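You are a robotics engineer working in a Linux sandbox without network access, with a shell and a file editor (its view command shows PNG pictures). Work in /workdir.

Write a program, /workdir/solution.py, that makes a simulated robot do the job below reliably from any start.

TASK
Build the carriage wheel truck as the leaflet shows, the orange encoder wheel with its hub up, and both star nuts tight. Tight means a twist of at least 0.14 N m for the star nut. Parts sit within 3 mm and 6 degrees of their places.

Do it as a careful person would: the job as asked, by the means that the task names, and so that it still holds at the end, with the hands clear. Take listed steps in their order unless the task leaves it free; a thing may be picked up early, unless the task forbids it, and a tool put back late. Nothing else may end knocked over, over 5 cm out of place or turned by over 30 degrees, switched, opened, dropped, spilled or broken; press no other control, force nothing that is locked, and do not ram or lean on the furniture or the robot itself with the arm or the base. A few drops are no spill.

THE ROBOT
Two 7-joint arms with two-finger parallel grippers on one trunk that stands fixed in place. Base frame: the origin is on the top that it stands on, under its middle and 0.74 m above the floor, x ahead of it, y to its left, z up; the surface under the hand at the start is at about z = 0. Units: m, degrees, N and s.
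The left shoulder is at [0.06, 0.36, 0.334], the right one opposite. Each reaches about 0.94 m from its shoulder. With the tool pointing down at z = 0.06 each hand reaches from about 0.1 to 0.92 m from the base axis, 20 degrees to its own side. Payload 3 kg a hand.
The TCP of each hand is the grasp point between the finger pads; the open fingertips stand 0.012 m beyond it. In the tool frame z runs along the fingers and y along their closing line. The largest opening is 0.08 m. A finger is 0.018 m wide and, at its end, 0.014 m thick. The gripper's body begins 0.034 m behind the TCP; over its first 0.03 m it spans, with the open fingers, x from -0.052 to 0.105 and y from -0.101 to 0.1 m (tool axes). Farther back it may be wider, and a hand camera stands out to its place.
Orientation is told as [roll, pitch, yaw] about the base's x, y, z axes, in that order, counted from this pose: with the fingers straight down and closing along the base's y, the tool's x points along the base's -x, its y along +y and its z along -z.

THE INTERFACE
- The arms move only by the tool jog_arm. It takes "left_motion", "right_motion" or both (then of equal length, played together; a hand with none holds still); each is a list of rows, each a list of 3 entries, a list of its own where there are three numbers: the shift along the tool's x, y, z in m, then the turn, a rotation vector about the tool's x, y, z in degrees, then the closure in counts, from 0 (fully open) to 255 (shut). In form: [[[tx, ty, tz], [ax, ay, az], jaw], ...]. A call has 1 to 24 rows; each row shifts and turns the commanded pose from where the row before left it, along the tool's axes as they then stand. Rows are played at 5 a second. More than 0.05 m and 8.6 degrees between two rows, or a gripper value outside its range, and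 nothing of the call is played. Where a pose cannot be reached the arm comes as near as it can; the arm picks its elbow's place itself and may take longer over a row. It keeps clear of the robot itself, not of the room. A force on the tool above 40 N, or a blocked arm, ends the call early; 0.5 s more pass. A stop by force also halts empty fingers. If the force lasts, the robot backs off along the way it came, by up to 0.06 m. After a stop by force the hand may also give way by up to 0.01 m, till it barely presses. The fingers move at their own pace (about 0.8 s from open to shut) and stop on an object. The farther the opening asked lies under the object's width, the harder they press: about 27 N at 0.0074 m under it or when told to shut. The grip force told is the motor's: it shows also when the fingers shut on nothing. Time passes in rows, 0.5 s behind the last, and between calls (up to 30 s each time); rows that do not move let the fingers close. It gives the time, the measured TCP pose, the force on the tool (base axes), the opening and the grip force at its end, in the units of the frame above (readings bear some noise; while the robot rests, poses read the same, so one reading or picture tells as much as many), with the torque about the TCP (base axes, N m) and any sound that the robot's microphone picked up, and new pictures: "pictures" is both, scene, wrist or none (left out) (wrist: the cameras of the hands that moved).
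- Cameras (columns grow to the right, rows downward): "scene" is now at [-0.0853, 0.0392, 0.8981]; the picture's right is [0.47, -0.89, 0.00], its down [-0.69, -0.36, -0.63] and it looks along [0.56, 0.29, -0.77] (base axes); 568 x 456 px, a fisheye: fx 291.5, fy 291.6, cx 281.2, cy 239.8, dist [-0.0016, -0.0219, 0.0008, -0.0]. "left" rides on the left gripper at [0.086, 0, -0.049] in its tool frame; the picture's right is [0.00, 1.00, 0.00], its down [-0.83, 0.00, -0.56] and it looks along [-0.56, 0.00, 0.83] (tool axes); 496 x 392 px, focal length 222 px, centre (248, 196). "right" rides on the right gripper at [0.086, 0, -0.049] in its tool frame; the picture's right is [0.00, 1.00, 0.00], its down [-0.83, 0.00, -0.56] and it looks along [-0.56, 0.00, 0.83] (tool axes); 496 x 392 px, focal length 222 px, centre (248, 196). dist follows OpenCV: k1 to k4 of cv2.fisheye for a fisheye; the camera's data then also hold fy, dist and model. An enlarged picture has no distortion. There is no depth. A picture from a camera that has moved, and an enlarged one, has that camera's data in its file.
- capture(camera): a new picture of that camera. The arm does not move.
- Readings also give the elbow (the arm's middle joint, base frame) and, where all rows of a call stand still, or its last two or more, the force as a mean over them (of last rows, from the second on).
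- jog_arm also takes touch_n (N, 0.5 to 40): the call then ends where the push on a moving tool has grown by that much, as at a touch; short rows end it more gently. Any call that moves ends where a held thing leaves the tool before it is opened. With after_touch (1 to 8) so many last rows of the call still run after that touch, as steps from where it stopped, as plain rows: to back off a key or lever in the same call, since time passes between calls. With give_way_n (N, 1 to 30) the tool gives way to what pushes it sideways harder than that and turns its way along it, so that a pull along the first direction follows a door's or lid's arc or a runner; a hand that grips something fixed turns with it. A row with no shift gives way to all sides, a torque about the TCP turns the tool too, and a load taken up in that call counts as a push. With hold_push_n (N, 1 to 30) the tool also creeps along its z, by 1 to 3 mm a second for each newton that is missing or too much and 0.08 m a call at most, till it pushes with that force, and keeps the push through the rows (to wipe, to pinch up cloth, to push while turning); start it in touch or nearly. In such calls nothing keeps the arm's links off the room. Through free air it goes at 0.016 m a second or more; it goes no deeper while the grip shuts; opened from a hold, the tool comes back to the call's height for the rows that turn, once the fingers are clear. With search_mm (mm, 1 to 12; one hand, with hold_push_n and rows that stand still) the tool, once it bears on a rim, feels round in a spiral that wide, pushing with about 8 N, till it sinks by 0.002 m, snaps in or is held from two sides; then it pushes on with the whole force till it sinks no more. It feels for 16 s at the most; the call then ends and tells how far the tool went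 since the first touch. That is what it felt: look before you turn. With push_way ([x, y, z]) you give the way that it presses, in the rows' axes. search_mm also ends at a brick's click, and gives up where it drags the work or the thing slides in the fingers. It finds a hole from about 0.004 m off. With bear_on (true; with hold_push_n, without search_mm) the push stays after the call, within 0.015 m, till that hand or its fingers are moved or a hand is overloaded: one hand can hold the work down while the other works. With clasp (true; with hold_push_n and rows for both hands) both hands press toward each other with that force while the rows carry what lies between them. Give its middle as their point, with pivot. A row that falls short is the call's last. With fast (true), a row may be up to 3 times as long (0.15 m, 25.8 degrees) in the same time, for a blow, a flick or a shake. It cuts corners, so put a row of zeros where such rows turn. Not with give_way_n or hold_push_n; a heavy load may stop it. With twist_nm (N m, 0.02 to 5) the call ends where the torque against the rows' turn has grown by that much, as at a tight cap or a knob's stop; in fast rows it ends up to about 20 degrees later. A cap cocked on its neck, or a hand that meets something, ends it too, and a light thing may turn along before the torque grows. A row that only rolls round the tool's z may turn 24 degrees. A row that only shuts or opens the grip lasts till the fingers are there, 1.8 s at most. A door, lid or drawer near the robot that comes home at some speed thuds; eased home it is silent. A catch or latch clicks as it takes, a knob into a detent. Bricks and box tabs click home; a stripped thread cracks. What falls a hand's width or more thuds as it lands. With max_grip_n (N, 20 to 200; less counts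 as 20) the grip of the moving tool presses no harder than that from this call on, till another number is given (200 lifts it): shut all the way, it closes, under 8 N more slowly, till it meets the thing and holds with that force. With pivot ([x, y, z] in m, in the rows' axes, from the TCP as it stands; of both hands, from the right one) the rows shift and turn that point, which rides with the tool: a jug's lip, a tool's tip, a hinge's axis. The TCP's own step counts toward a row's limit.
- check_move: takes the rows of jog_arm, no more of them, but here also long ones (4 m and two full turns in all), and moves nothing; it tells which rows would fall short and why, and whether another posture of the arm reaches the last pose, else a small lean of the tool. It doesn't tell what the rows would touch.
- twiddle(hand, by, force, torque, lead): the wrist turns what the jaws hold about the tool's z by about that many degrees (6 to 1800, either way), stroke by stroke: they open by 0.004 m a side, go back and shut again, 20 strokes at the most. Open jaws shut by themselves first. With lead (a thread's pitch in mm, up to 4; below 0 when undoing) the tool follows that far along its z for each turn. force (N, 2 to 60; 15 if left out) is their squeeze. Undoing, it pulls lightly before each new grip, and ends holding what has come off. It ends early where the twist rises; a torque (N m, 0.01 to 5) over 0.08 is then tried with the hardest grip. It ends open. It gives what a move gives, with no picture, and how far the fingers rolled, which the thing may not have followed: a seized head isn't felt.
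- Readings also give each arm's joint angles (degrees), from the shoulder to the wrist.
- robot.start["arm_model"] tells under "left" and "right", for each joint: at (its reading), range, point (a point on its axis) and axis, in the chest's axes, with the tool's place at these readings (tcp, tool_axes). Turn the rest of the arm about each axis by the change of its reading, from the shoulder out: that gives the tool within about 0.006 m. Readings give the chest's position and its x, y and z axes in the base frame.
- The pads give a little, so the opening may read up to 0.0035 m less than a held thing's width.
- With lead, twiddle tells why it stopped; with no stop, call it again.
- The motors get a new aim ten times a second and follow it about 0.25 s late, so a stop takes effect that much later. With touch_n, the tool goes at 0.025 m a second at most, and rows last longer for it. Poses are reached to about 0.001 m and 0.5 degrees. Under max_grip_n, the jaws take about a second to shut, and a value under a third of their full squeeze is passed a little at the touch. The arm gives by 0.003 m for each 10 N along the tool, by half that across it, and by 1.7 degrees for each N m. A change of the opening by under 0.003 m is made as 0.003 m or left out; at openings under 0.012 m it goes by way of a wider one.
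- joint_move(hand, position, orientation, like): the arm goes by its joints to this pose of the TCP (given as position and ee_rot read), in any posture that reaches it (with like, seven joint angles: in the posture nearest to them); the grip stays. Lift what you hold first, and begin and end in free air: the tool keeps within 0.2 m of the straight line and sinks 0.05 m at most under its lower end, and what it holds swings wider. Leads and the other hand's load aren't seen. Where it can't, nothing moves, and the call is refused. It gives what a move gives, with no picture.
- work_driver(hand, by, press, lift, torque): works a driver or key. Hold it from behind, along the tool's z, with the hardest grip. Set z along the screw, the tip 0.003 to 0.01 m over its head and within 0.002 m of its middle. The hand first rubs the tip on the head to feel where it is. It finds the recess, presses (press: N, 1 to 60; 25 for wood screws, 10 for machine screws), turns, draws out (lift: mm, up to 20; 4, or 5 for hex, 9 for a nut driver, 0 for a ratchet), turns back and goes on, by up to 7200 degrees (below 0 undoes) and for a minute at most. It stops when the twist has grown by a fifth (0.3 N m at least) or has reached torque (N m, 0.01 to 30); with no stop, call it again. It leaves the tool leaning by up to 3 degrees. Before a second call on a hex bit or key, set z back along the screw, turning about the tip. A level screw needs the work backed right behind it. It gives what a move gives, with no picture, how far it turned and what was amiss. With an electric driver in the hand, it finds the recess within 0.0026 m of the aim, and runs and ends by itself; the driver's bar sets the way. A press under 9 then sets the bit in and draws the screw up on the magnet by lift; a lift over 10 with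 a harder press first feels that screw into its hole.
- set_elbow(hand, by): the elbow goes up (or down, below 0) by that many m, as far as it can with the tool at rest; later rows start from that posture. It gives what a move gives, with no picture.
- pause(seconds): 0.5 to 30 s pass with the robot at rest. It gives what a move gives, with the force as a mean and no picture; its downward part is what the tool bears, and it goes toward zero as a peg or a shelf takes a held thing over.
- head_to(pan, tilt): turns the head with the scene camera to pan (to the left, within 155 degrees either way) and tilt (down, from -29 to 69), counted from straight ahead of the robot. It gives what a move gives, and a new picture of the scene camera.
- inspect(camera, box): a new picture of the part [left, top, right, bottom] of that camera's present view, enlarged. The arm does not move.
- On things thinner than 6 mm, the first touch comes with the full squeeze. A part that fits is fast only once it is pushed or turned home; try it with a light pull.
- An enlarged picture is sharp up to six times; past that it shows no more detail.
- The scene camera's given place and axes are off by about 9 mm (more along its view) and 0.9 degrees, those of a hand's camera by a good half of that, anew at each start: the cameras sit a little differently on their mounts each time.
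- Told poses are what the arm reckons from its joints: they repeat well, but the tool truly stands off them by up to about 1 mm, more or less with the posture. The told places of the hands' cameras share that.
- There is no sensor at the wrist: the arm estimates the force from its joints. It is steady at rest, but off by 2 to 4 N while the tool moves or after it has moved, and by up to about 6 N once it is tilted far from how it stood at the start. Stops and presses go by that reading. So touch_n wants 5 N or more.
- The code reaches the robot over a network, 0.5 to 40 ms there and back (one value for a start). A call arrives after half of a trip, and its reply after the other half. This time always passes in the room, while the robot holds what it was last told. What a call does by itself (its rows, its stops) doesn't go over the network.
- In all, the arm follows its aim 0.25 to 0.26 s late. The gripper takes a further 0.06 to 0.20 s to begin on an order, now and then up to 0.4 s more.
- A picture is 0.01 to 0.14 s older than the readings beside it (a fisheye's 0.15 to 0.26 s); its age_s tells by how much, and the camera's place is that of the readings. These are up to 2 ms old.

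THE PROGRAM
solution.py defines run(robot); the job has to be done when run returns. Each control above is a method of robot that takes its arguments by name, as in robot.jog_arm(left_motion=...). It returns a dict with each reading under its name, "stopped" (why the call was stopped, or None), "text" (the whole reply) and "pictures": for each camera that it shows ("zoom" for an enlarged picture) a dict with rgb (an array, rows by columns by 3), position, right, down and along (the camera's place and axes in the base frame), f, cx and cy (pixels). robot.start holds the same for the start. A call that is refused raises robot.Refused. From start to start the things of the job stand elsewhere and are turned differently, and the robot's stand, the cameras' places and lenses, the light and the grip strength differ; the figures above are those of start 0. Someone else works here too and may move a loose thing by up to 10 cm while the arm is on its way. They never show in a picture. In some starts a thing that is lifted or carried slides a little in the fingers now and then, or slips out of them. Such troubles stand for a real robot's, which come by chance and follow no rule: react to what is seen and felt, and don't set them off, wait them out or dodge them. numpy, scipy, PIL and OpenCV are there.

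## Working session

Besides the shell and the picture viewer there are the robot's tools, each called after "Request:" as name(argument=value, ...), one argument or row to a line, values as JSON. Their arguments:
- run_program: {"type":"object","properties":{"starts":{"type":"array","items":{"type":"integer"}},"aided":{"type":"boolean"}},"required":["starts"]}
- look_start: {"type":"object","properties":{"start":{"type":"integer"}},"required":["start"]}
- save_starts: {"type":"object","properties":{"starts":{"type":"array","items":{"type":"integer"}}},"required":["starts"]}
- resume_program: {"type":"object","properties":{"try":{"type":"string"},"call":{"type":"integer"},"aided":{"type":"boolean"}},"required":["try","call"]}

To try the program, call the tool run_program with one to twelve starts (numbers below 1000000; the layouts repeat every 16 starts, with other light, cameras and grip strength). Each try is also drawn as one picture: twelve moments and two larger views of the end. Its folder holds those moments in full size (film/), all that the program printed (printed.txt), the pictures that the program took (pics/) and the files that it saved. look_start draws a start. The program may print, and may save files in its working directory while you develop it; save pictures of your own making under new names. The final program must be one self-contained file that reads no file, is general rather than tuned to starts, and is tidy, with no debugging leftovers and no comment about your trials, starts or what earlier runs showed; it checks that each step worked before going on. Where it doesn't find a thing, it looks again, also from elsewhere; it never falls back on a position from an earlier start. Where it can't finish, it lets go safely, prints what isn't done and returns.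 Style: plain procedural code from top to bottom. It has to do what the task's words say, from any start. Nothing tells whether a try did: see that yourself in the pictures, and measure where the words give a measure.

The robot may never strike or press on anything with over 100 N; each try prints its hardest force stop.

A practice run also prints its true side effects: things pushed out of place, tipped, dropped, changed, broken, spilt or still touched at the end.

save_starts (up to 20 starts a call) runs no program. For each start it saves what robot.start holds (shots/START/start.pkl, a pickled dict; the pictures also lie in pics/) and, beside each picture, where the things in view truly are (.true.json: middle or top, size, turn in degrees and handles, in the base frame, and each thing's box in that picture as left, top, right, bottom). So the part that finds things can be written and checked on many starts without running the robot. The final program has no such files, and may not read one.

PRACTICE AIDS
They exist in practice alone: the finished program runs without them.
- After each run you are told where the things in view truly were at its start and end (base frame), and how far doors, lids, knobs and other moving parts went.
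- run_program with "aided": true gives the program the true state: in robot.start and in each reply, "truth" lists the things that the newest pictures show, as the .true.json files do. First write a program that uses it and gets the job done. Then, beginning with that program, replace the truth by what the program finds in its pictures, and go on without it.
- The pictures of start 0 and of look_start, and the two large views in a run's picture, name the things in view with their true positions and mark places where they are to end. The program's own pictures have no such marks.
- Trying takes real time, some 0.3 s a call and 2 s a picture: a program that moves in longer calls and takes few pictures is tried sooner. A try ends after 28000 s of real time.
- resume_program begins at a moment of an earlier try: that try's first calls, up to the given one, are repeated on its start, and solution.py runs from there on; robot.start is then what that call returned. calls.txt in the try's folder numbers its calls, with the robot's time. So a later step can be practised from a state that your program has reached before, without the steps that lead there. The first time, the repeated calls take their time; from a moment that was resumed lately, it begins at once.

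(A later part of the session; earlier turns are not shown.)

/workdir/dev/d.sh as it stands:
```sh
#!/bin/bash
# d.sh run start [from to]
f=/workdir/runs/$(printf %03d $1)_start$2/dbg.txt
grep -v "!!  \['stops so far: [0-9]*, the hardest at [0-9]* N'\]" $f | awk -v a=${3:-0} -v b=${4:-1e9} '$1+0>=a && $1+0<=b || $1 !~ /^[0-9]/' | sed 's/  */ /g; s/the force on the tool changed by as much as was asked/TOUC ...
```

Request:
run_program(
  starts=[16,17,19,20,24,25,27,28,30,31,21,23],
)

```text
start 16: the program ran to its end; ended at 991 s after 699 calls; force stops 0; side effects: none; picture: runs/020_start16/film.png
truly, at the start (base frame, m): truck plate middle [0.318, 0.087, 0.038], turned -88.0 degrees; grooved wheel middle [0.435, 0.226, 0.009], turned 141.0 degrees; brass spacer middle [0.42, -0.176, 0.005], turned 131.0 degrees; brass spacer middle [0.501, -0.175, 0.005], turned -76.0 degrees; grooved wheel middle [0.3, -0.136, 0.009], turned -40.0 degrees; encoder wheel middle [0.282, -0.368, 0.013], turned 124.0 degrees; keeper bar middle [0.446, -0.015, 0.005], turned 113.0 degrees; star nut middle [0.193, 0.124, 0.008], turned 74.0 degrees; star nut middle [0.139, 0.008, 0.008], turned -166.0 degrees; leaflet middle [0.619, 0.202, 0.133], turned -89.0 degrees
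truly, at the end (base frame, m): truck plate middle [0.313, 0.095, 0.038], turned -87.0 degrees; grooved wheel middle [0.318, 0.016, 0.033], turned 63.0 degrees; grooved wheel middle [0.308, 0.176, 0.033], turned 33.0 degrees; keeper bar middle [0.313, 0.095, 0.057], turned 93.0 degrees; star nut middle [0.309, 0.175, 0.071], turned 30.0 degrees; star nut middle [0.318, 0.016, 0.071], turned -102.0 degrees
356 encoder: the fingers met something over the encoder
991 done
real 1022 cpu 45 pics 137 checks 64 calls 699 elbow 0.42

start 17: the program ran to its end; ended at 371 s after 447 calls; force stops 0; side effects: none; picture: runs/020_start17/film.png
truly, at the start (base frame, m): truck plate middle [0.259, -0.104, 0.038], turned 47.0 degrees; brass spacer middle [0.405, -0.156, 0.005], turned -43.0 degrees; grooved wheel middle [0.168, 0.067, 0.009], turned -2.0 degrees; brass spacer middle [0.456, -0.137, 0.005], turned 37.0 degrees; brass spacer middle [0.415, -0.23, 0.005], turned 14.0 degrees; grooved wheel middle [0.352, -0.293, 0.009], turned 151.0 degrees; encoder wheel middle [0.301, -0.412, 0.013], turned -66.0 degrees; keeper bar middle [0.441, 0.01, 0.005], turned -101.0 degrees; star nut middle [0.352, 0.18, 0.008], turned 168.0 degrees; star nut middle [0.25, -0.334, 0.008], turned -177.0 degrees; leaflet middle [0.647, -0.066, 0.133], turned -89.0 degrees
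truly, at the end (base frame, m): truck plate middle [0.259, -0.104, 0.038], turned 47.0 degrees; grooved wheel middle [0.205, -0.163, 0.033], turned -7.0 degrees; brass spacer middle [0.314, -0.045, 0.019], turned 47.0 degrees; brass spacer middle [0.212, -0.137, 0.019], turned 58.0 degrees; grooved wheel middle [0.313, -0.044, 0.033], turned 162.0 degrees; encoder wheel middle [0.301, -0.412, 0.013], turned -66.0 degrees; keeper bar middle [0.441, 0.01, 0.005], turned -101.0 degrees; star nut middle [0.352, 0.18, 0.008], turned 168.0 degrees; star nut middle [0.25, -0.334, 0.008], turned -177.0 degrees; eyelet bar middle [0.42, 0.85, 0.014], turned -96.0 degrees
57 spacer: a move was stopped
107 spacer: the spacer is no longer there
318 spacer: no spacer was found in reach
324 spacer: no spacer was found in reach
331 spacer: no spacer was found in reach
339 spacer: no spacer was found in reach
347 spacer: no spacer was found in reach
355 spacer: no spacer was found in reach
363 spacer: no spacer was found in reach
370 spacer: no spacer was found in reach
370 not done
real 418 cpu 74 pics 73 checks 96 calls 447 elbow 0.44

start 19: the program ran to its end; ended at 1017 s after 1077 calls; force stops 0; side effects: none; picture: runs/020_start19/film.png
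truly, at the start (base frame, m): truck plate middle [0.175, 0.137, 0.038], turned -50.0 degrees; brass spacer middle [0.433, 0.075, 0.005], turned -69.0 degrees; brass spacer middle [0.326, 0.312, 0.005], turned 80.0 degrees; grooved wheel middle [0.464, 0.422, 0.009], turned -115.0 degrees; brass spacer middle [0.423, 0.006, 0.005], turned -118.0 degrees; brass spacer middle [0.499, -0.016, 0.005], turned -173.0 degrees; grooved wheel middle [0.369, -0.143, 0.009], turned 156.0 degrees; encoder wheel middle [0.147, -0.185, 0.013], turned -91.0 degrees; keeper bar middle [0.438, 0.257, 0.005], turned -69.0 degrees; star nut middle [0.329, 0.126, 0.008], turned -162.0 degrees; star nut middle [0.23, -0.092, 0.008], turned 50.0 degrees; leaflet middle [0.646, 0.099, 0.133], turned -93.0 degrees
truly, at the end (base frame, m): truck plate middle [0.174, 0.136, 0.038], turned -50.0 degrees; grooved wheel middle [0.123, 0.198, 0.033], turned 168.0 degrees; encoder wheel middle [0.174, 0.136, 0.039], turned -48.0 degrees; keeper bar middle [0.174, 0.135, 0.057], turned -50.0 degrees; star nut middle [0.123, 0.197, 0.078], turned -65.0 degrees
39 spacer: the spacer is no longer there
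227 wheel: the stud is out of reach with this grip
413 encoder: the stud is out of reach with this grip
785 nut: the nut is out of reach
817 nut: the nut is out of reach
850 nut: the nut is out of reach
882 nut: the nut is out of reach
915 nut: the nut is out of reach
948 nut: the nut is out of reach
983 nut: the nut is out of reach
1017 nut: the nut is out of reach
1017 not done
real 990 cpu 65 pics 164 checks 346 calls 1077 elbow 0.44

start 20: the program ran to its end; ended at 964 s after 729 calls; force stops 0; side effects: none; picture: runs/020_start20/film.png
truly, at the start (base frame, m): truck plate middle [0.294, 0.107, 0.038], turned -92.0 degrees; grooved wheel middle [0.428, 0.263, 0.009], turned -57.0 degrees; grooved wheel middle [0.233, -0.112, 0.009], turned -14.0 degrees; encoder wheel middle [0.021, -0.228, 0.013], turned -81.0 degrees; keeper bar middle [0.342, -0.217, 0.005], turned -99.0 degrees; star nut middle [0.086, 0.138, 0.008], turned -134.0 degrees; star nut middle [0.139, -0.042, 0.008], turned -69.0 degrees; leaflet middle [0.555, -0.04, 0.133], turned -94.0 degrees
truly, at the end (base frame, m): truck plate middle [0.294, 0.107, 0.038], turned -92.0 degrees; grooved wheel middle [0.291, 0.027, 0.033], turned -98.0 degrees; brass spacer middle [0.291, 0.027, 0.047], turned 119.0 degrees; grooved wheel middle [0.297, 0.187, 0.033], turned 4.0 degrees; encoder wheel middle [0.294, 0.107, 0.039], turned 22.0 degrees; keeper bar middle [0.295, 0.108, 0.057], turned -92.0 degrees; star nut middle [0.297, 0.187, 0.071], turned 91.0 degrees; star nut middle [0.291, 0.027, 0.071], turned -3.0 degrees
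964 done
real 1012 cpu 40 pics 123 checks 133 calls 729 elbow 0.42

start 24: the program ran to its end; ended at 1003 s after 1002 calls; force stops 0; side effects: none; picture: runs/020_start24/film.png
truly, at the start (base frame, m): truck plate middle [0.3, 0.101, 0.038], turned -90.0 degrees; grooved wheel middle [0.412, 0.187, 0.009], turned 69.0 degrees; grooved wheel middle [0.352, -0.199, 0.009], turned 165.0 degrees; encoder wheel middle [0.424, -0.01, 0.013], turned 16.0 degrees; keeper bar middle [0.088, 0.129, 0.005], turned -95.0 degrees; star nut middle [0.191, 0.119, 0.008], turned 143.0 degrees; star nut middle [0.229, -0.074, 0.008], turned -64.0 degrees; leaflet middle [0.624, 0.08, 0.133], turned -84.0 degrees
truly, at the end (base frame, m): truck plate middle [0.298, 0.101, 0.038], turned -89.0 degrees; grooved wheel middle [0.299, 0.021, 0.033], turned 10.0 degrees; grooved wheel middle [0.297, 0.181, 0.033], turned -141.0 degrees; keeper bar middle [0.298, 0.101, 0.057], turned -89.0 degrees; star nut middle [0.298, 0.181, 0.071], turned 82.0 degrees; star nut middle [0.299, 0.021, 0.071], turned -57.0 degrees
350 spacer: no spacer was where it had been seen
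400 spacer: the spacer is no longer there
1003 done
real 1134 cpu 80 pics 137 checks 403 calls 1002 elbow 0.36

start 25: the program ran to its end; ended at 1012 s after 692 calls; force stops 0; side effects: none; picture: runs/020_start25/film.png
truly, at the start (base frame, m): truck plate middle [0.293, -0.056, 0.038], turned -87.0 degrees; grooved wheel middle [0.4, -0.189, 0.009], turned 63.0 degrees; grooved wheel middle [0.279, -0.496, 0.009], turned 156.0 degrees; encoder wheel middle [0.322, -0.231, 0.013], turned -11.0 degrees; keeper bar middle [0.423, -0.035, 0.005], turned -81.0 degrees; star nut middle [0.331, 0.298, 0.008], turned 11.0 degrees; star nut middle [0.298, -0.325, 0.008], turned 99.0 degrees; leaflet middle [0.614, -0.065, 0.133], turned -75.0 degrees
truly, at the end (base frame, m): truck plate middle [0.264, -0.06, 0.038], turned -101.0 degrees; grooved wheel middle [0.25, -0.139, 0.033], turned 97.0 degrees; grooved wheel middle [0.279, 0.018, 0.033], turned -156.0 degrees; keeper bar middle [0.265, -0.06, 0.057], turned -101.0 degrees; star nut middle [0.25, -0.139, 0.071], turned -5.0 degrees; star nut middle [0.279, 0.018, 0.071], turned 105.0 degrees; eyelet bar middle [0.42, 0.85, 0.014], turned -96.0 degrees
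206 wheel: no wheel was found in reach
575 nut: the nut is not down
1012 done
real 1020 cpu 50 pics 131 checks 78 calls 692 elbow 0.40

start 27: the program ran to its end; ended at 987 s after 710 calls; force stops 0; side effects: none; picture: runs/020_start27/film.png
truly, at the start (base frame, m): truck plate middle [0.258, 0.038, 0.038], turned -94.0 degrees; grooved wheel middle [0.113, 0.213, 0.009], turned 134.0 degrees; brass spacer middle [0.493, 0.041, 0.005], turned -111.0 degrees; brass spacer middle [0.553, -0.241, 0.005], turned 118.0 degrees; grooved wheel middle [0.35, -0.243, 0.009], turned 60.0 degrees; encoder wheel middle [0.156, -0.09, 0.013], turned 41.0 degrees; keeper bar middle [0.434, 0.096, 0.005], turned 100.0 degrees; star nut middle [0.211, 0.208, 0.008], turned 91.0 degrees; star nut middle [0.439, -0.055, 0.008], turned 11.0 degrees; leaflet middle [0.648, 0.014, 0.133], turned -94.0 degrees
truly, at the end (base frame, m): truck plate middle [0.257, 0.037, 0.038], turned -95.0 degrees; grooved wheel middle [0.263, 0.117, 0.033], turned -4.0 degrees; grooved wheel middle [0.25, -0.043, 0.033], turned 94.0 degrees; encoder wheel middle [0.256, 0.037, 0.039], turned 45.0 degrees; keeper bar middle [0.256, 0.036, 0.057], turned 85.0 degrees; star nut middle [0.25, -0.043, 0.071], turned 110.0 degrees; star nut middle [0.263, 0.117, 0.071], turned 25.0 degrees
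987 done
real 1031 cpu 46 pics 131 checks 110 calls 710 elbow 0.44

start 28: the program ran to its end; ended at 968 s after 652 calls; force stops 0; side effects: none; picture: runs/020_start28/film.png
truly, at the start (base frame, m): truck plate middle [0.339, 0.179, 0.038], turned -90.0 degrees; grooved wheel middle [0.321, -0.02, 0.009], turned -20.0 degrees; grooved wheel middle [0.373, -0.174, 0.009], turned 130.0 degrees; encoder wheel middle [0.265, -0.296, 0.013], turned 74.0 degrees; keeper bar middle [0.464, 0.173, 0.005], turned -94.0 degrees; star nut middle [0.382, 0.381, 0.008], turned -13.0 degrees; star nut middle [0.194, -0.137, 0.008], turned 176.0 degrees; leaflet middle [0.645, 0.145, 0.133], turned -92.0 degrees
truly, at the end (base frame, m): truck plate middle [0.338, 0.179, 0.038], turned -91.0 degrees; grooved wheel middle [0.337, 0.098, 0.033], turned -23.0 degrees; grooved wheel middle [0.34, 0.258, 0.033], turned 169.0 degrees; encoder wheel middle [0.338, 0.178, 0.039], turned 142.0 degrees; keeper bar middle [0.338, 0.178, 0.057], turned -90.0 degrees; star nut middle [0.339, 0.259, 0.071], turned -73.0 degrees; star nut middle [0.337, 0.099, 0.071], turned -167.0 degrees
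477 nut: the nut is no longer there
968 done
real 964 cpu 41 pics 129 checks 58 calls 652 elbow 0.38

start 30: the program ran to its end; ended at 1183 s after 735 calls; force stops 0; side effects: none; picture: runs/020_start30/film.png
truly, at the start (base frame, m): truck plate middle [0.201, 0.013, 0.038], turned 18.0 degrees; brass spacer middle [0.363, 0.075, 0.005], turned -55.0 degrees; grooved wheel middle [0.362, 0.205, 0.009], turned -163.0 degrees; brass spacer middle [0.408, 0.065, 0.005], turned 58.0 degrees; brass spacer middle [0.438, 0.007, 0.005], turned -97.0 degrees; grooved wheel middle [0.124, -0.146, 0.009], turned 127.0 degrees; encoder wheel middle [0.22, -0.125, 0.013], turned 105.0 degrees; keeper bar middle [0.315, -0.219, 0.005], turned -114.0 degrees; star nut middle [0.3, 0.382, 0.008], turned 114.0 degrees; star nut middle [0.462, -0.194, 0.008], turned 175.0 degrees; leaflet middle [0.639, 0.105, 0.133], turned -96.0 degrees
truly, at the end (base frame, m): truck plate middle [0.2, 0.015, 0.038], turned 18.0 degrees; grooved wheel middle [0.124, -0.01, 0.033], turned 67.0 degrees; grooved wheel middle [0.276, 0.04, 0.033], turned 169.0 degrees; encoder wheel middle [0.2, 0.016, 0.039], turned 118.0 degrees; keeper bar middle [0.2, 0.014, 0.057], turned -162.0 degrees; star nut middle [0.276, 0.04, 0.071], turned -32.0 degrees; star nut middle [0.124, -0.01, 0.071], turned -3.0 degrees
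45 spacer: a move was stopped
331 encoder: a move was stopped
403 bar: a move was stopped
437 bar: a move was stopped
767 nut: the nut is not down
852 nut: the nut is not down
1183 done
real 1182 cpu 68 pics 145 checks 61 calls 735 elbow 0.44

start 31: the program ran to its end; ended at 949 s after 715 calls; force stops 0; side effects: none; picture: runs/020_start31/film.png
truly, at the start (base frame, m): truck plate middle [0.295, 0.163, 0.038], turned -86.0 degrees; brass spacer middle [0.389, 0.278, 0.005], turned 10.0 degrees; grooved wheel middle [0.128, 0.076, 0.009], turned 109.0 degrees; brass spacer middle [0.429, -0.047, 0.005], turned -101.0 degrees; grooved wheel middle [0.421, -0.241, 0.009], turned -76.0 degrees; encoder wheel middle [0.283, -0.084, 0.013], turned 116.0 degrees; keeper bar middle [0.403, 0.089, 0.005], turned -104.0 degrees; star nut middle [0.395, 0.345, 0.008], turned -48.0 degrees; star nut middle [0.124, -0.094, 0.008], turned 54.0 degrees; leaflet middle [0.609, 0.081, 0.133], turned -94.0 degrees
truly, at the end (base frame, m): truck plate middle [0.287, 0.164, 0.038], turned -91.0 degrees; grooved wheel middle [0.288, 0.244, 0.033], turned 122.0 degrees; grooved wheel middle [0.286, 0.084, 0.033], turned -37.0 degrees; keeper bar middle [0.287, 0.164, 0.057], turned -91.0 degrees; star nut middle [0.286, 0.084, 0.071], turned -122.0 degrees; star nut middle [0.287, 0.244, 0.071], turned 69.0 degrees
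91 spacer: the stud is out of reach with this grip
124 spacer: the spacer is no longer there
949 done
real 1005 cpu 49 pics 133 checks 118 calls 715 elbow 0.44

start 21: the program ran to its end; ended at 914 s after 595 calls; force stops 0; side effects: none; picture: runs/020_start21/film.png
truly, at the start (base frame, m): truck plate middle [0.239, -0.049, 0.038], turned 91.0 degrees; brass spacer middle [0.315, -0.141, 0.005], turned 28.0 degrees; grooved wheel middle [0.497, 0.137, 0.009], turned -36.0 degrees; brass spacer middle [0.381, -0.211, 0.005], turned 86.0 degrees; brass spacer middle [0.348, -0.082, 0.005], turned -162.0 degrees; grooved wheel middle [0.281, -0.25, 0.009], turned 2.0 degrees; encoder wheel middle [0.409, -0.309, 0.013], turned -125.0 degrees; keeper bar middle [0.404, -0.019, 0.005], turned -89.0 degrees; star nut middle [0.3, 0.252, 0.008], turned -88.0 degrees; star nut middle [0.44, -0.191, 0.008], turned -120.0 degrees; leaflet middle [0.615, -0.153, 0.133], turned -79.0 degrees
truly, at the end (base frame, m): truck plate middle [0.237, -0.05, 0.038], turned 90.0 degrees; brass spacer middle [0.237, 0.03, 0.047], turned 110.0 degrees; grooved wheel middle [0.236, -0.13, 0.033], turned -80.0 degrees; brass spacer middle [0.237, -0.13, 0.047], turned -167.0 degrees; grooved wheel middle [0.238, 0.03, 0.033], turned 24.0 degrees; encoder wheel middle [0.237, -0.05, 0.039], turned -70.0 degrees; keeper bar middle [0.236, -0.05, 0.057], turned -91.0 degrees; star nut middle [0.238, 0.03, 0.071], turned -87.0 degrees; star nut middle [0.236, -0.13, 0.071], turned -36.0 degrees; eyelet bar middle [0.42, 0.85, 0.014], turned -96.0 degrees
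914 done
real 961 cpu 41 pics 123 checks 49 calls 595 elbow 0.44

start 23: the program ran to its end; ended at 898 s after 587 calls; force stops 0; side effects: none; picture: runs/020_start23/film.png
truly, at the start (base frame, m): truck plate middle [0.267, 0.057, 0.038], turned -88.0 degrees; grooved wheel middle [0.405, 0.44, 0.009], turned 46.0 degrees; grooved wheel middle [0.169, -0.041, 0.009], turned -80.0 degrees; encoder wheel middle [0.305, -0.339, 0.013], turned 39.0 degrees; keeper bar middle [0.374, 0.037, 0.005], turned 73.0 degrees; star nut middle [0.406, 0.19, 0.008], turned -80.0 degrees; star nut middle [0.445, -0.21, 0.008], turned 177.0 degrees; leaflet middle [0.568, 0.163, 0.133], turned -95.0 degrees
truly, at the end (base frame, m): truck plate middle [0.266, 0.057, 0.038], turned -88.0 degrees; grooved wheel middle [0.269, -0.023, 0.033], turned -28.0 degrees; grooved wheel middle [0.263, 0.137, 0.033], turned 38.0 degrees; keeper bar middle [0.266, 0.056, 0.057], turned 92.0 degrees; star nut middle [0.263, 0.137, 0.071], turned -163.0 degrees; star nut middle [0.269, -0.023, 0.071], turned 116.0 degrees
898 done
real 924 cpu 43 pics 123 checks 49 calls 587 elbow 0.40
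```

```bash
cd /workdir; export W=330; for s in 17 30; do dev/d.sh 20 $s | grep -a -B2 "move was stopped" | grep -a '!!'; done; echo; export W=150; dev/d.sh 20 17 40 57 | tail -5; echo ---25; dev/d.sh 20 25 | grep -a "plate \(left\|right\)" | awk '{print $1,$4,$5,$6,$7,$8,$9}' | tail -9; dev/d.sh 20 25 500 580 | grep -av "held\|stays\|plate\|goto"| cut -c1-200
```

```text
 56.9 #51 !! ['row 12 (right hand): the held thing left the tool; the commanded pose is now the measured one'] [('[206.4 -159.2 120.7 y56.2 l14.2]', 0.0, [-1.9, -0.2, 0.8])]
 44.9 #38 !! ['row 1 (left hand): the held thing left the tool; the commanded pose is now the measured one'] [('[407.9 64.5 43.6 y-40.2 l0.4]', 0.0, [-0.7, -0.6, -0.9])]
 330.8 #354 !! ['row 1 (left hand): the held thing left the tool; the commanded pose is now the measured one'] [('[219.6 -124.4 60.7 y-102.2 l0.2]', 0.0, [-0.9, 0.0, -2.4])]
 403.2 #432 !! ['row 1 (left hand): the held thing left the tool; the commanded pose is now the measured one'] [('[314.6 -218.7 44.0 y-113.8 l-0.3]', 0.0, [0.2, -1.0, -0.7])]
 437.4 #460 !! ['row 1 (left hand): the held thing left the tool; the commanded pose is now the measured one'] [('[317.2 -220.9 44.2 y-113.9 l0.0]', 0.0, [-1.0, -0.4, -1.8])]

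 54.0 #49 plate right [ 259.65 -103.35 0.7 ] 47.58 v9 sh 0.83 0.83
 54.0 #49 thread_on right ('spacer', -1)
 56.9 #51 !! ['row 12 (right hand): the held thing left the tool; the commanded pose is now the measured one'] [('[206.4 -159.2 120.7 y56.2 l14.2]', 0
 56.9 #51 >>> spacer: a move was stopped
 56.9 #51 recover
---25
487.1 right [292.89 -56.07 0.82] 92.68 v98
509.3 right [292.98 -56.13 0.8 ] 92.64
537.7 right [292.88 -56.06 0.35] 92.66 v109
574.7 right [269.64 -58.84 0.69] 80.24 v112
578.5 right [269.33 -58.73 0.55] 80.24 v114
769.5 right [266.1 -61.6 0.27] 78.59 v116
802.4 left [265.16 -60.96 0.39] 78.75 v122
828.4 left [264.98 -60.6 0.37] 78.89 v127
1005.5 left [263.87 -60.01 0.53] 79.40 v129
 504.9 #524 put_on right ('nut', -1)
 509.3 #528 thread_on right ('nut', -1)
 526.3 #548 aim [0.19 0.22 0.14]
 527.5 #549 !! ['row 3 (right hand): TOUCH'] [('[297.2 -135.5 92.5 y88.4 l0.5]', 0.0309, [1.1, 0.0, -1.1])]
 528.8 #550 !! ['row 2 (right hand): TOUCH'] [('[297.0 -135.7 88.3 y88.4 l0.5]', 0.0309, [2.5, 0.7, 0.4])]
 528.8 #550 lowered [297.0 -135.7 88.3 y88.4 l0.5] to 87.7
 529.8 #552 let_go right
 532.1 #554 tighten ('nut', -1)
 537.7 #560 seat nut 8.22 v110 sh 0.84
 544.9 #566 aim [0.31 0.17 0.44]
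 546.5 #568 twiddle [296.5 -136.4 88.3 y73.5 l0.4] -> [0.2778, -0.1353, 0.0818] [-0.17, 0.45, -0.09]
 563.7 #568 !! ['fingers rolled: 121.0', 'strokes: 3', 'stopped: the twist at the wrist rose to the torque asked for'] [('[277.8 -135.3 81.8 y10.0 l0.
 574.7 #579 seat nut 7.83 v113 sh 0.82
 574.7 #579 >>> nut: the nut is not down
 574.7 #579 recover
 574.7 #579 tighten ('nut', -1)
 578.5 #585 seat nut 7.80 v115 sh 0.82
```

```bash
cd /workdir/dev; wc -l p*.py x_*.py; cat p1_head.py p2_geom.py p3_fit.py
```

```text
    11 p1_head.py
    58 p2_geom.py
   146 p3_fit.py
    82 p3m_models.py
   120 p4_find.py
   192 p5_arm.py
   138 p6_plan.py
   229 p7_look.py
   404 p8_job.py
    32 pf.py
  1380 prod.py
    58 x_arm.py
    75 x_log.py
     1 x_par.py
    12 x_res.py
     3 x_run.py
  2941 total
"""Builds the carriage wheel truck.

The head camera finds the parts. The hand cameras, calibrated on their own finger
pads, measure each part on the table and again in the grip, and measure the plate
just before a part goes onto a stud. Lengths are in m, angles in degrees.
"""
import cv2
import numpy as np
from scipy.ndimage import gaussian_filter1d
from scipy.spatial.transform import Rotation

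# ---------------------------------------------------------------- geometry

UP = np.array([0.0, 0.0, 1.0])
TOOL_DOWN = np.diag([-1.0, 1.0, -1.0])


def turn(vector):
    """Rotation matrix of a rotation vector in degrees."""
    return cv2.Rodrigues(np.radians(np.asarray(vector, float)))[0]


def turn_vector(matrix):
    return Rotation.from_matrix(matrix).as_rotvec(degrees=True)


def tool_axes(yaw, lean=0.0):
    """Tool pointing down; a lean raises its camera side."""
    return turn([0, 0, yaw]) @ turn([0, lean, 0]) @ TOOL_DOWN


def bearing(v):
    return np.degrees(np.arctan2(v[1], v[0]))


def wrap(angle, period=360.0):
    return (angle + period / 2) % period - period / 2


def at(xy, z):
    return np.array([xy[0], xy[1], z])


def apart(a, b):
    """Distance as seen from above."""
    return np.hypot(a[0] - b[0], a[1] - b[1])


def box_corners(half_x, half_y, z0, z1):
    return np.array([[a * half_x, b * half_y, z] for a in (-1, 1) for b in (-1, 1) for z in (z0, z1)])


def project(view, points):
    """Pixels of points in a view: a picture with its camera's place and axes."""
    d = (np.asarray(points, float) - view["place"]) @ view["axes"]
    if "dist" in view:
        r = np.maximum(np.hypot(d[..., 0], d[..., 1]), 1e-9)
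        angle = np.arctan2(r, d[..., 2])
        scale = angle * (1 + sum(k * angle ** (2 * i + 2) for i, k in enumerate(view["dist"]))) / r
    else:
        scale = 1 / np.maximum(d[..., 2], 1e-3)
    return np.stack([view["cx"] + view["f"] * d[..., 0] * scale, view["cy"] + view["f"] * d[..., 1] * scale], -1)


def inside(view, pixels, margin):
    height, width = view["rgb"].shape[:2]
    return ((pixels > margin) & (pixels < np.array([width, height]) - margin)).all(-1)


# ---------------------------------------------------------------- fitting edge models to pictures
# A model is a list of edges. An edge has sample points, its direction there, the way in which
# its colour channel falls off, and the channel's name ("any" is a step in lightness either way).

def channel(rgb, name):
    """A colour channel, measured against the brightness round about."""
    r, g, b = np.moveaxis(rgb.astype(np.float32), -1, 0)
    light = (r + g + b) / 3
    value = {"green": (g - r) / 2, "warm": (r - b) / 2, "dark": -light}.get(name, light)
    return value / (cv2.GaussianBlur(light, (0, 0), 20) + 12)


def line_edge(a, b, outward, colour, count):
    a, b = np.array(a, float), np.array(b, float)
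    points = a + np.linspace(0, 1, count)[:, None] * (b - a)
    return points, np.tile(b - a, (count, 1)), np.tile(np.array(outward, float), (count, 1)), colour


def arc_edge(radius, z, colour, start=0.0, span=360.0, count=40, centre=(0.0, 0.0)):
    angle = np.radians(start + span * (np.arange(count) + 0.5) / count)
    out = np.stack([np.cos(angle), np.sin(angle), 0 * angle], 1)
    return at(centre, z) + radius * out, np.cross(UP, out), out, colour


def rim_edge(eye, radius, z, chamfer, colour, span=150.0, count=36):
    """The outline of a chamfered cylinder: the far side of its top, or at z = 0 the near side of its foot."""
    way = 1 if z > 0 else -1
    points, tangents, out, _ = arc_edge(radius, z, colour, bearing(-way * eye) - span / 2, span, count)
    facing = ((eye - points) * (out + way * UP)).sum(1) > 0
    return points - chamfer * np.where((facing == (way > 0))[:, None], way * UP, out), tangents, out, colour


def strongest_step(image, pixels, normals, reach, either_way):
    """Offset and size of the steepest fall of an image along each normal."""
    s = np.arange(-reach - 3, reach + 3.01, 0.5)
    along = normals[:, ::-1] * [-1, 1]
    profile = 0
    for k in range(-2, 3):
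        grid = ((pixels + k * along - 0.5)[:, None] + s[:, None] * normals[:, None]).astype(np.float32)
        profile = profile + cv2.remap(image, grid[..., 0], grid[..., 1], cv2.INTER_LINEAR,
                                      borderMode=cv2.BORDER_REPLICATE) / 5
    fall = -gaussian_filter1d(profile, 1.6, axis=1, order=1)
    fall = np.abs(fall) if either_way else fall
    i = fall[:, 6:-6].argmax(1) + 6
    a, b, c = (fall[np.arange(len(i)), i + k] for k in (-1, 0, 1))
    offset = s[i] + 0.5 * np.clip(0.5 * (a - c) / np.minimum(a - 2 * b + c, -1e-9), -1, 1)
    return offset, 2 * b * ((b >= a) & (b >= c))


def drawn_edges(view, model, place, axes):
    """Each edge of a placed model in a view: its visible points, their pixels and normals, its channel."""
    for points, tangents, outward, colour in model((view["place"] - place) @ axes):
        world = points @ axes.T + place
        pixels = project(view, world)
        tangent = project(view, world + 1e-3 * tangents @ axes.T) - pixels
        normals = tangent[:, ::-1] * [1, -1] / np.linalg.norm(tangent, axis=1, keepdims=True).clip(1e-12)
        normals *= np.sign(((project(view, world + 1e-5 * outward @ axes.T) - pixels) * normals).sum(1))[:, None]
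        seen = inside(view, pixels, 5) & ~hidden_by_fingers(view, world)
        if seen.any():
            if colour not in view:
                view[colour] = channel(view["rgb"], colour)
            yield points[seen], pixels[seen], normals[seen], colour


def match_edges(view, model, place, axes, reach):
    """Pairs a placed model's points with edge pixels. Also tells how many points were sought."""
    found, sought = [(np.zeros((0, 3)), np.zeros((0, 2)), np.zeros((0, 2)))], 0
    for points, pixels, normals, colour in drawn_edges(view, model, place, axes):
        offset, size = strongest_step(view[colour], pixels, normals, reach, colour == "any")
        hits = pixels + offset[:, None] * normals
        good = (size > 0.02) & inside(view, hits, 4)
        found.append((points[good], hits[good], normals[good]))
        sought += len(points)
    return [np.vstack(column) for column in zip(*found)], sought


def edge_share(view, model, place, axes):
    """The share of a placed model's points that lie on an edge."""
    (points, hits, normals), sought = match_edges(view, model, place, axes, 3)
    misfit = ((project(view, points @ axes.T + place) - hits) * normals).sum(1)
    return (np.abs(misfit) < 1.5).sum() / max(20, sought)


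def hidden_by_fingers(view, points):
    """Which points lie behind the fingers of the hand that carries the camera."""
    hidden = np.zeros(len(points), bool)
    if "tool" in view:
        place, axes, opening = view["tool"]
        eye = (view["place"] - place) @ axes
        rays = (points - place) @ axes - eye
        for x in (0.0095, 0.003, -0.003, -0.0095):
            t = (x - eye[0]) / np.minimum(rays[:, 0], -1e-6)
            y, z = np.abs(eye[1] + t * rays[:, 1]) - opening / 2, eye[2] + t * rays[:, 2]
            splay = np.maximum(0, -0.006 - z)
            hidden |= (t < 1) & (z < 0.0125) & (y > -0.0006 + 0.6 * splay) & (y < 0.016 + splay)
    return hidden


def fit_pose(sights, place, axes, spread, reaches, centre=(0, 0, 0)):
    """Fits a rigid pose to edges in (view, model) pairs.

    spread: how far the start may be off, as a shift (m) and a turn about centre (degrees).
    reaches: the search widths in pixels, round by round.
    Returns the place, the axes and the share of the model's points that lie on an edge.
    """
    spread = np.array(spread, float)
    pivot = place + axes @ centre

    def pose(x):
        rotation = turn(x[3:] * spread[3:])
        return pivot + rotation @ (place - pivot) + x[:3] * spread[:3], rotation @ axes

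    def misfit(x):
        p, a = pose(x)
        return np.concatenate([((project(view, points @ a.T + p) - hits) * normals).sum(1)
                               for (view, _), ((points, hits, normals), _) in zip(sights, pairs)])

    x = np.zeros(6)
    for reach in reaches:
        pairs = [match_edges(view, model, *pose(x), reach) for view, model in sights]
        for scale in np.maximum(0.6, reach * np.array([0.4, 0.2, 0.1, 0.1])):
            r = misfit(x)
            slopes = np.stack([(misfit(x + 1e-3 * e) - r) / 1e-3 for e in np.eye(6)], 1)
            weight = 0.25 / (scale ** 2 + r ** 2)
            x = x - np.linalg.solve(slopes.T @ (slopes * weight[:, None]) + np.eye(6), slopes.T @ (weight * r) + x)
    share = (np.abs(misfit(x)) < 1.5).sum() / max(20, sum(sought for _, sought in pairs))
    return (*pose(x), share)


def slide_onto_edges(view, model, poses, reach):
    """Shifts each of some trial poses across a view. Returns the one with the most of the model on edges."""
    shifts = np.stack(np.meshgrid(*[np.arange(-reach, reach + 1, 2)] * 2), -1).reshape(-1, 2)
    height, width = view["rgb"].shape[:2]
    slopes, best = {}, (-np.inf, *poses[0])
    for place, axes in poses:
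        score = np.zeros(len(shifts))
        for _, pixels, normals, colour in drawn_edges(view, model, place, axes):
            if colour not in slopes:
                slopes[colour] = np.dstack(np.gradient(cv2.GaussianBlur(view[colour], (0, 0), 1.5))[::-1])
            u, v = np.moveaxis((pixels + shifts[:, None]).astype(int), -1, 0)
            fall = -(slopes[colour][v.clip(0, height - 1), u.clip(0, width - 1)] * normals).sum(-1)
            score += np.tanh((np.abs(fall) if colour == "any" else fall) / 0.05).sum(1)
        if score.max() > best[0]:
            depth = (place - view["place"]) @ view["axes"][:, 2]
            best = score.max(), place + view["axes"][:, :2] @ shifts[score.argmax()] * depth / view["f"], axes
    return best[1:]
```

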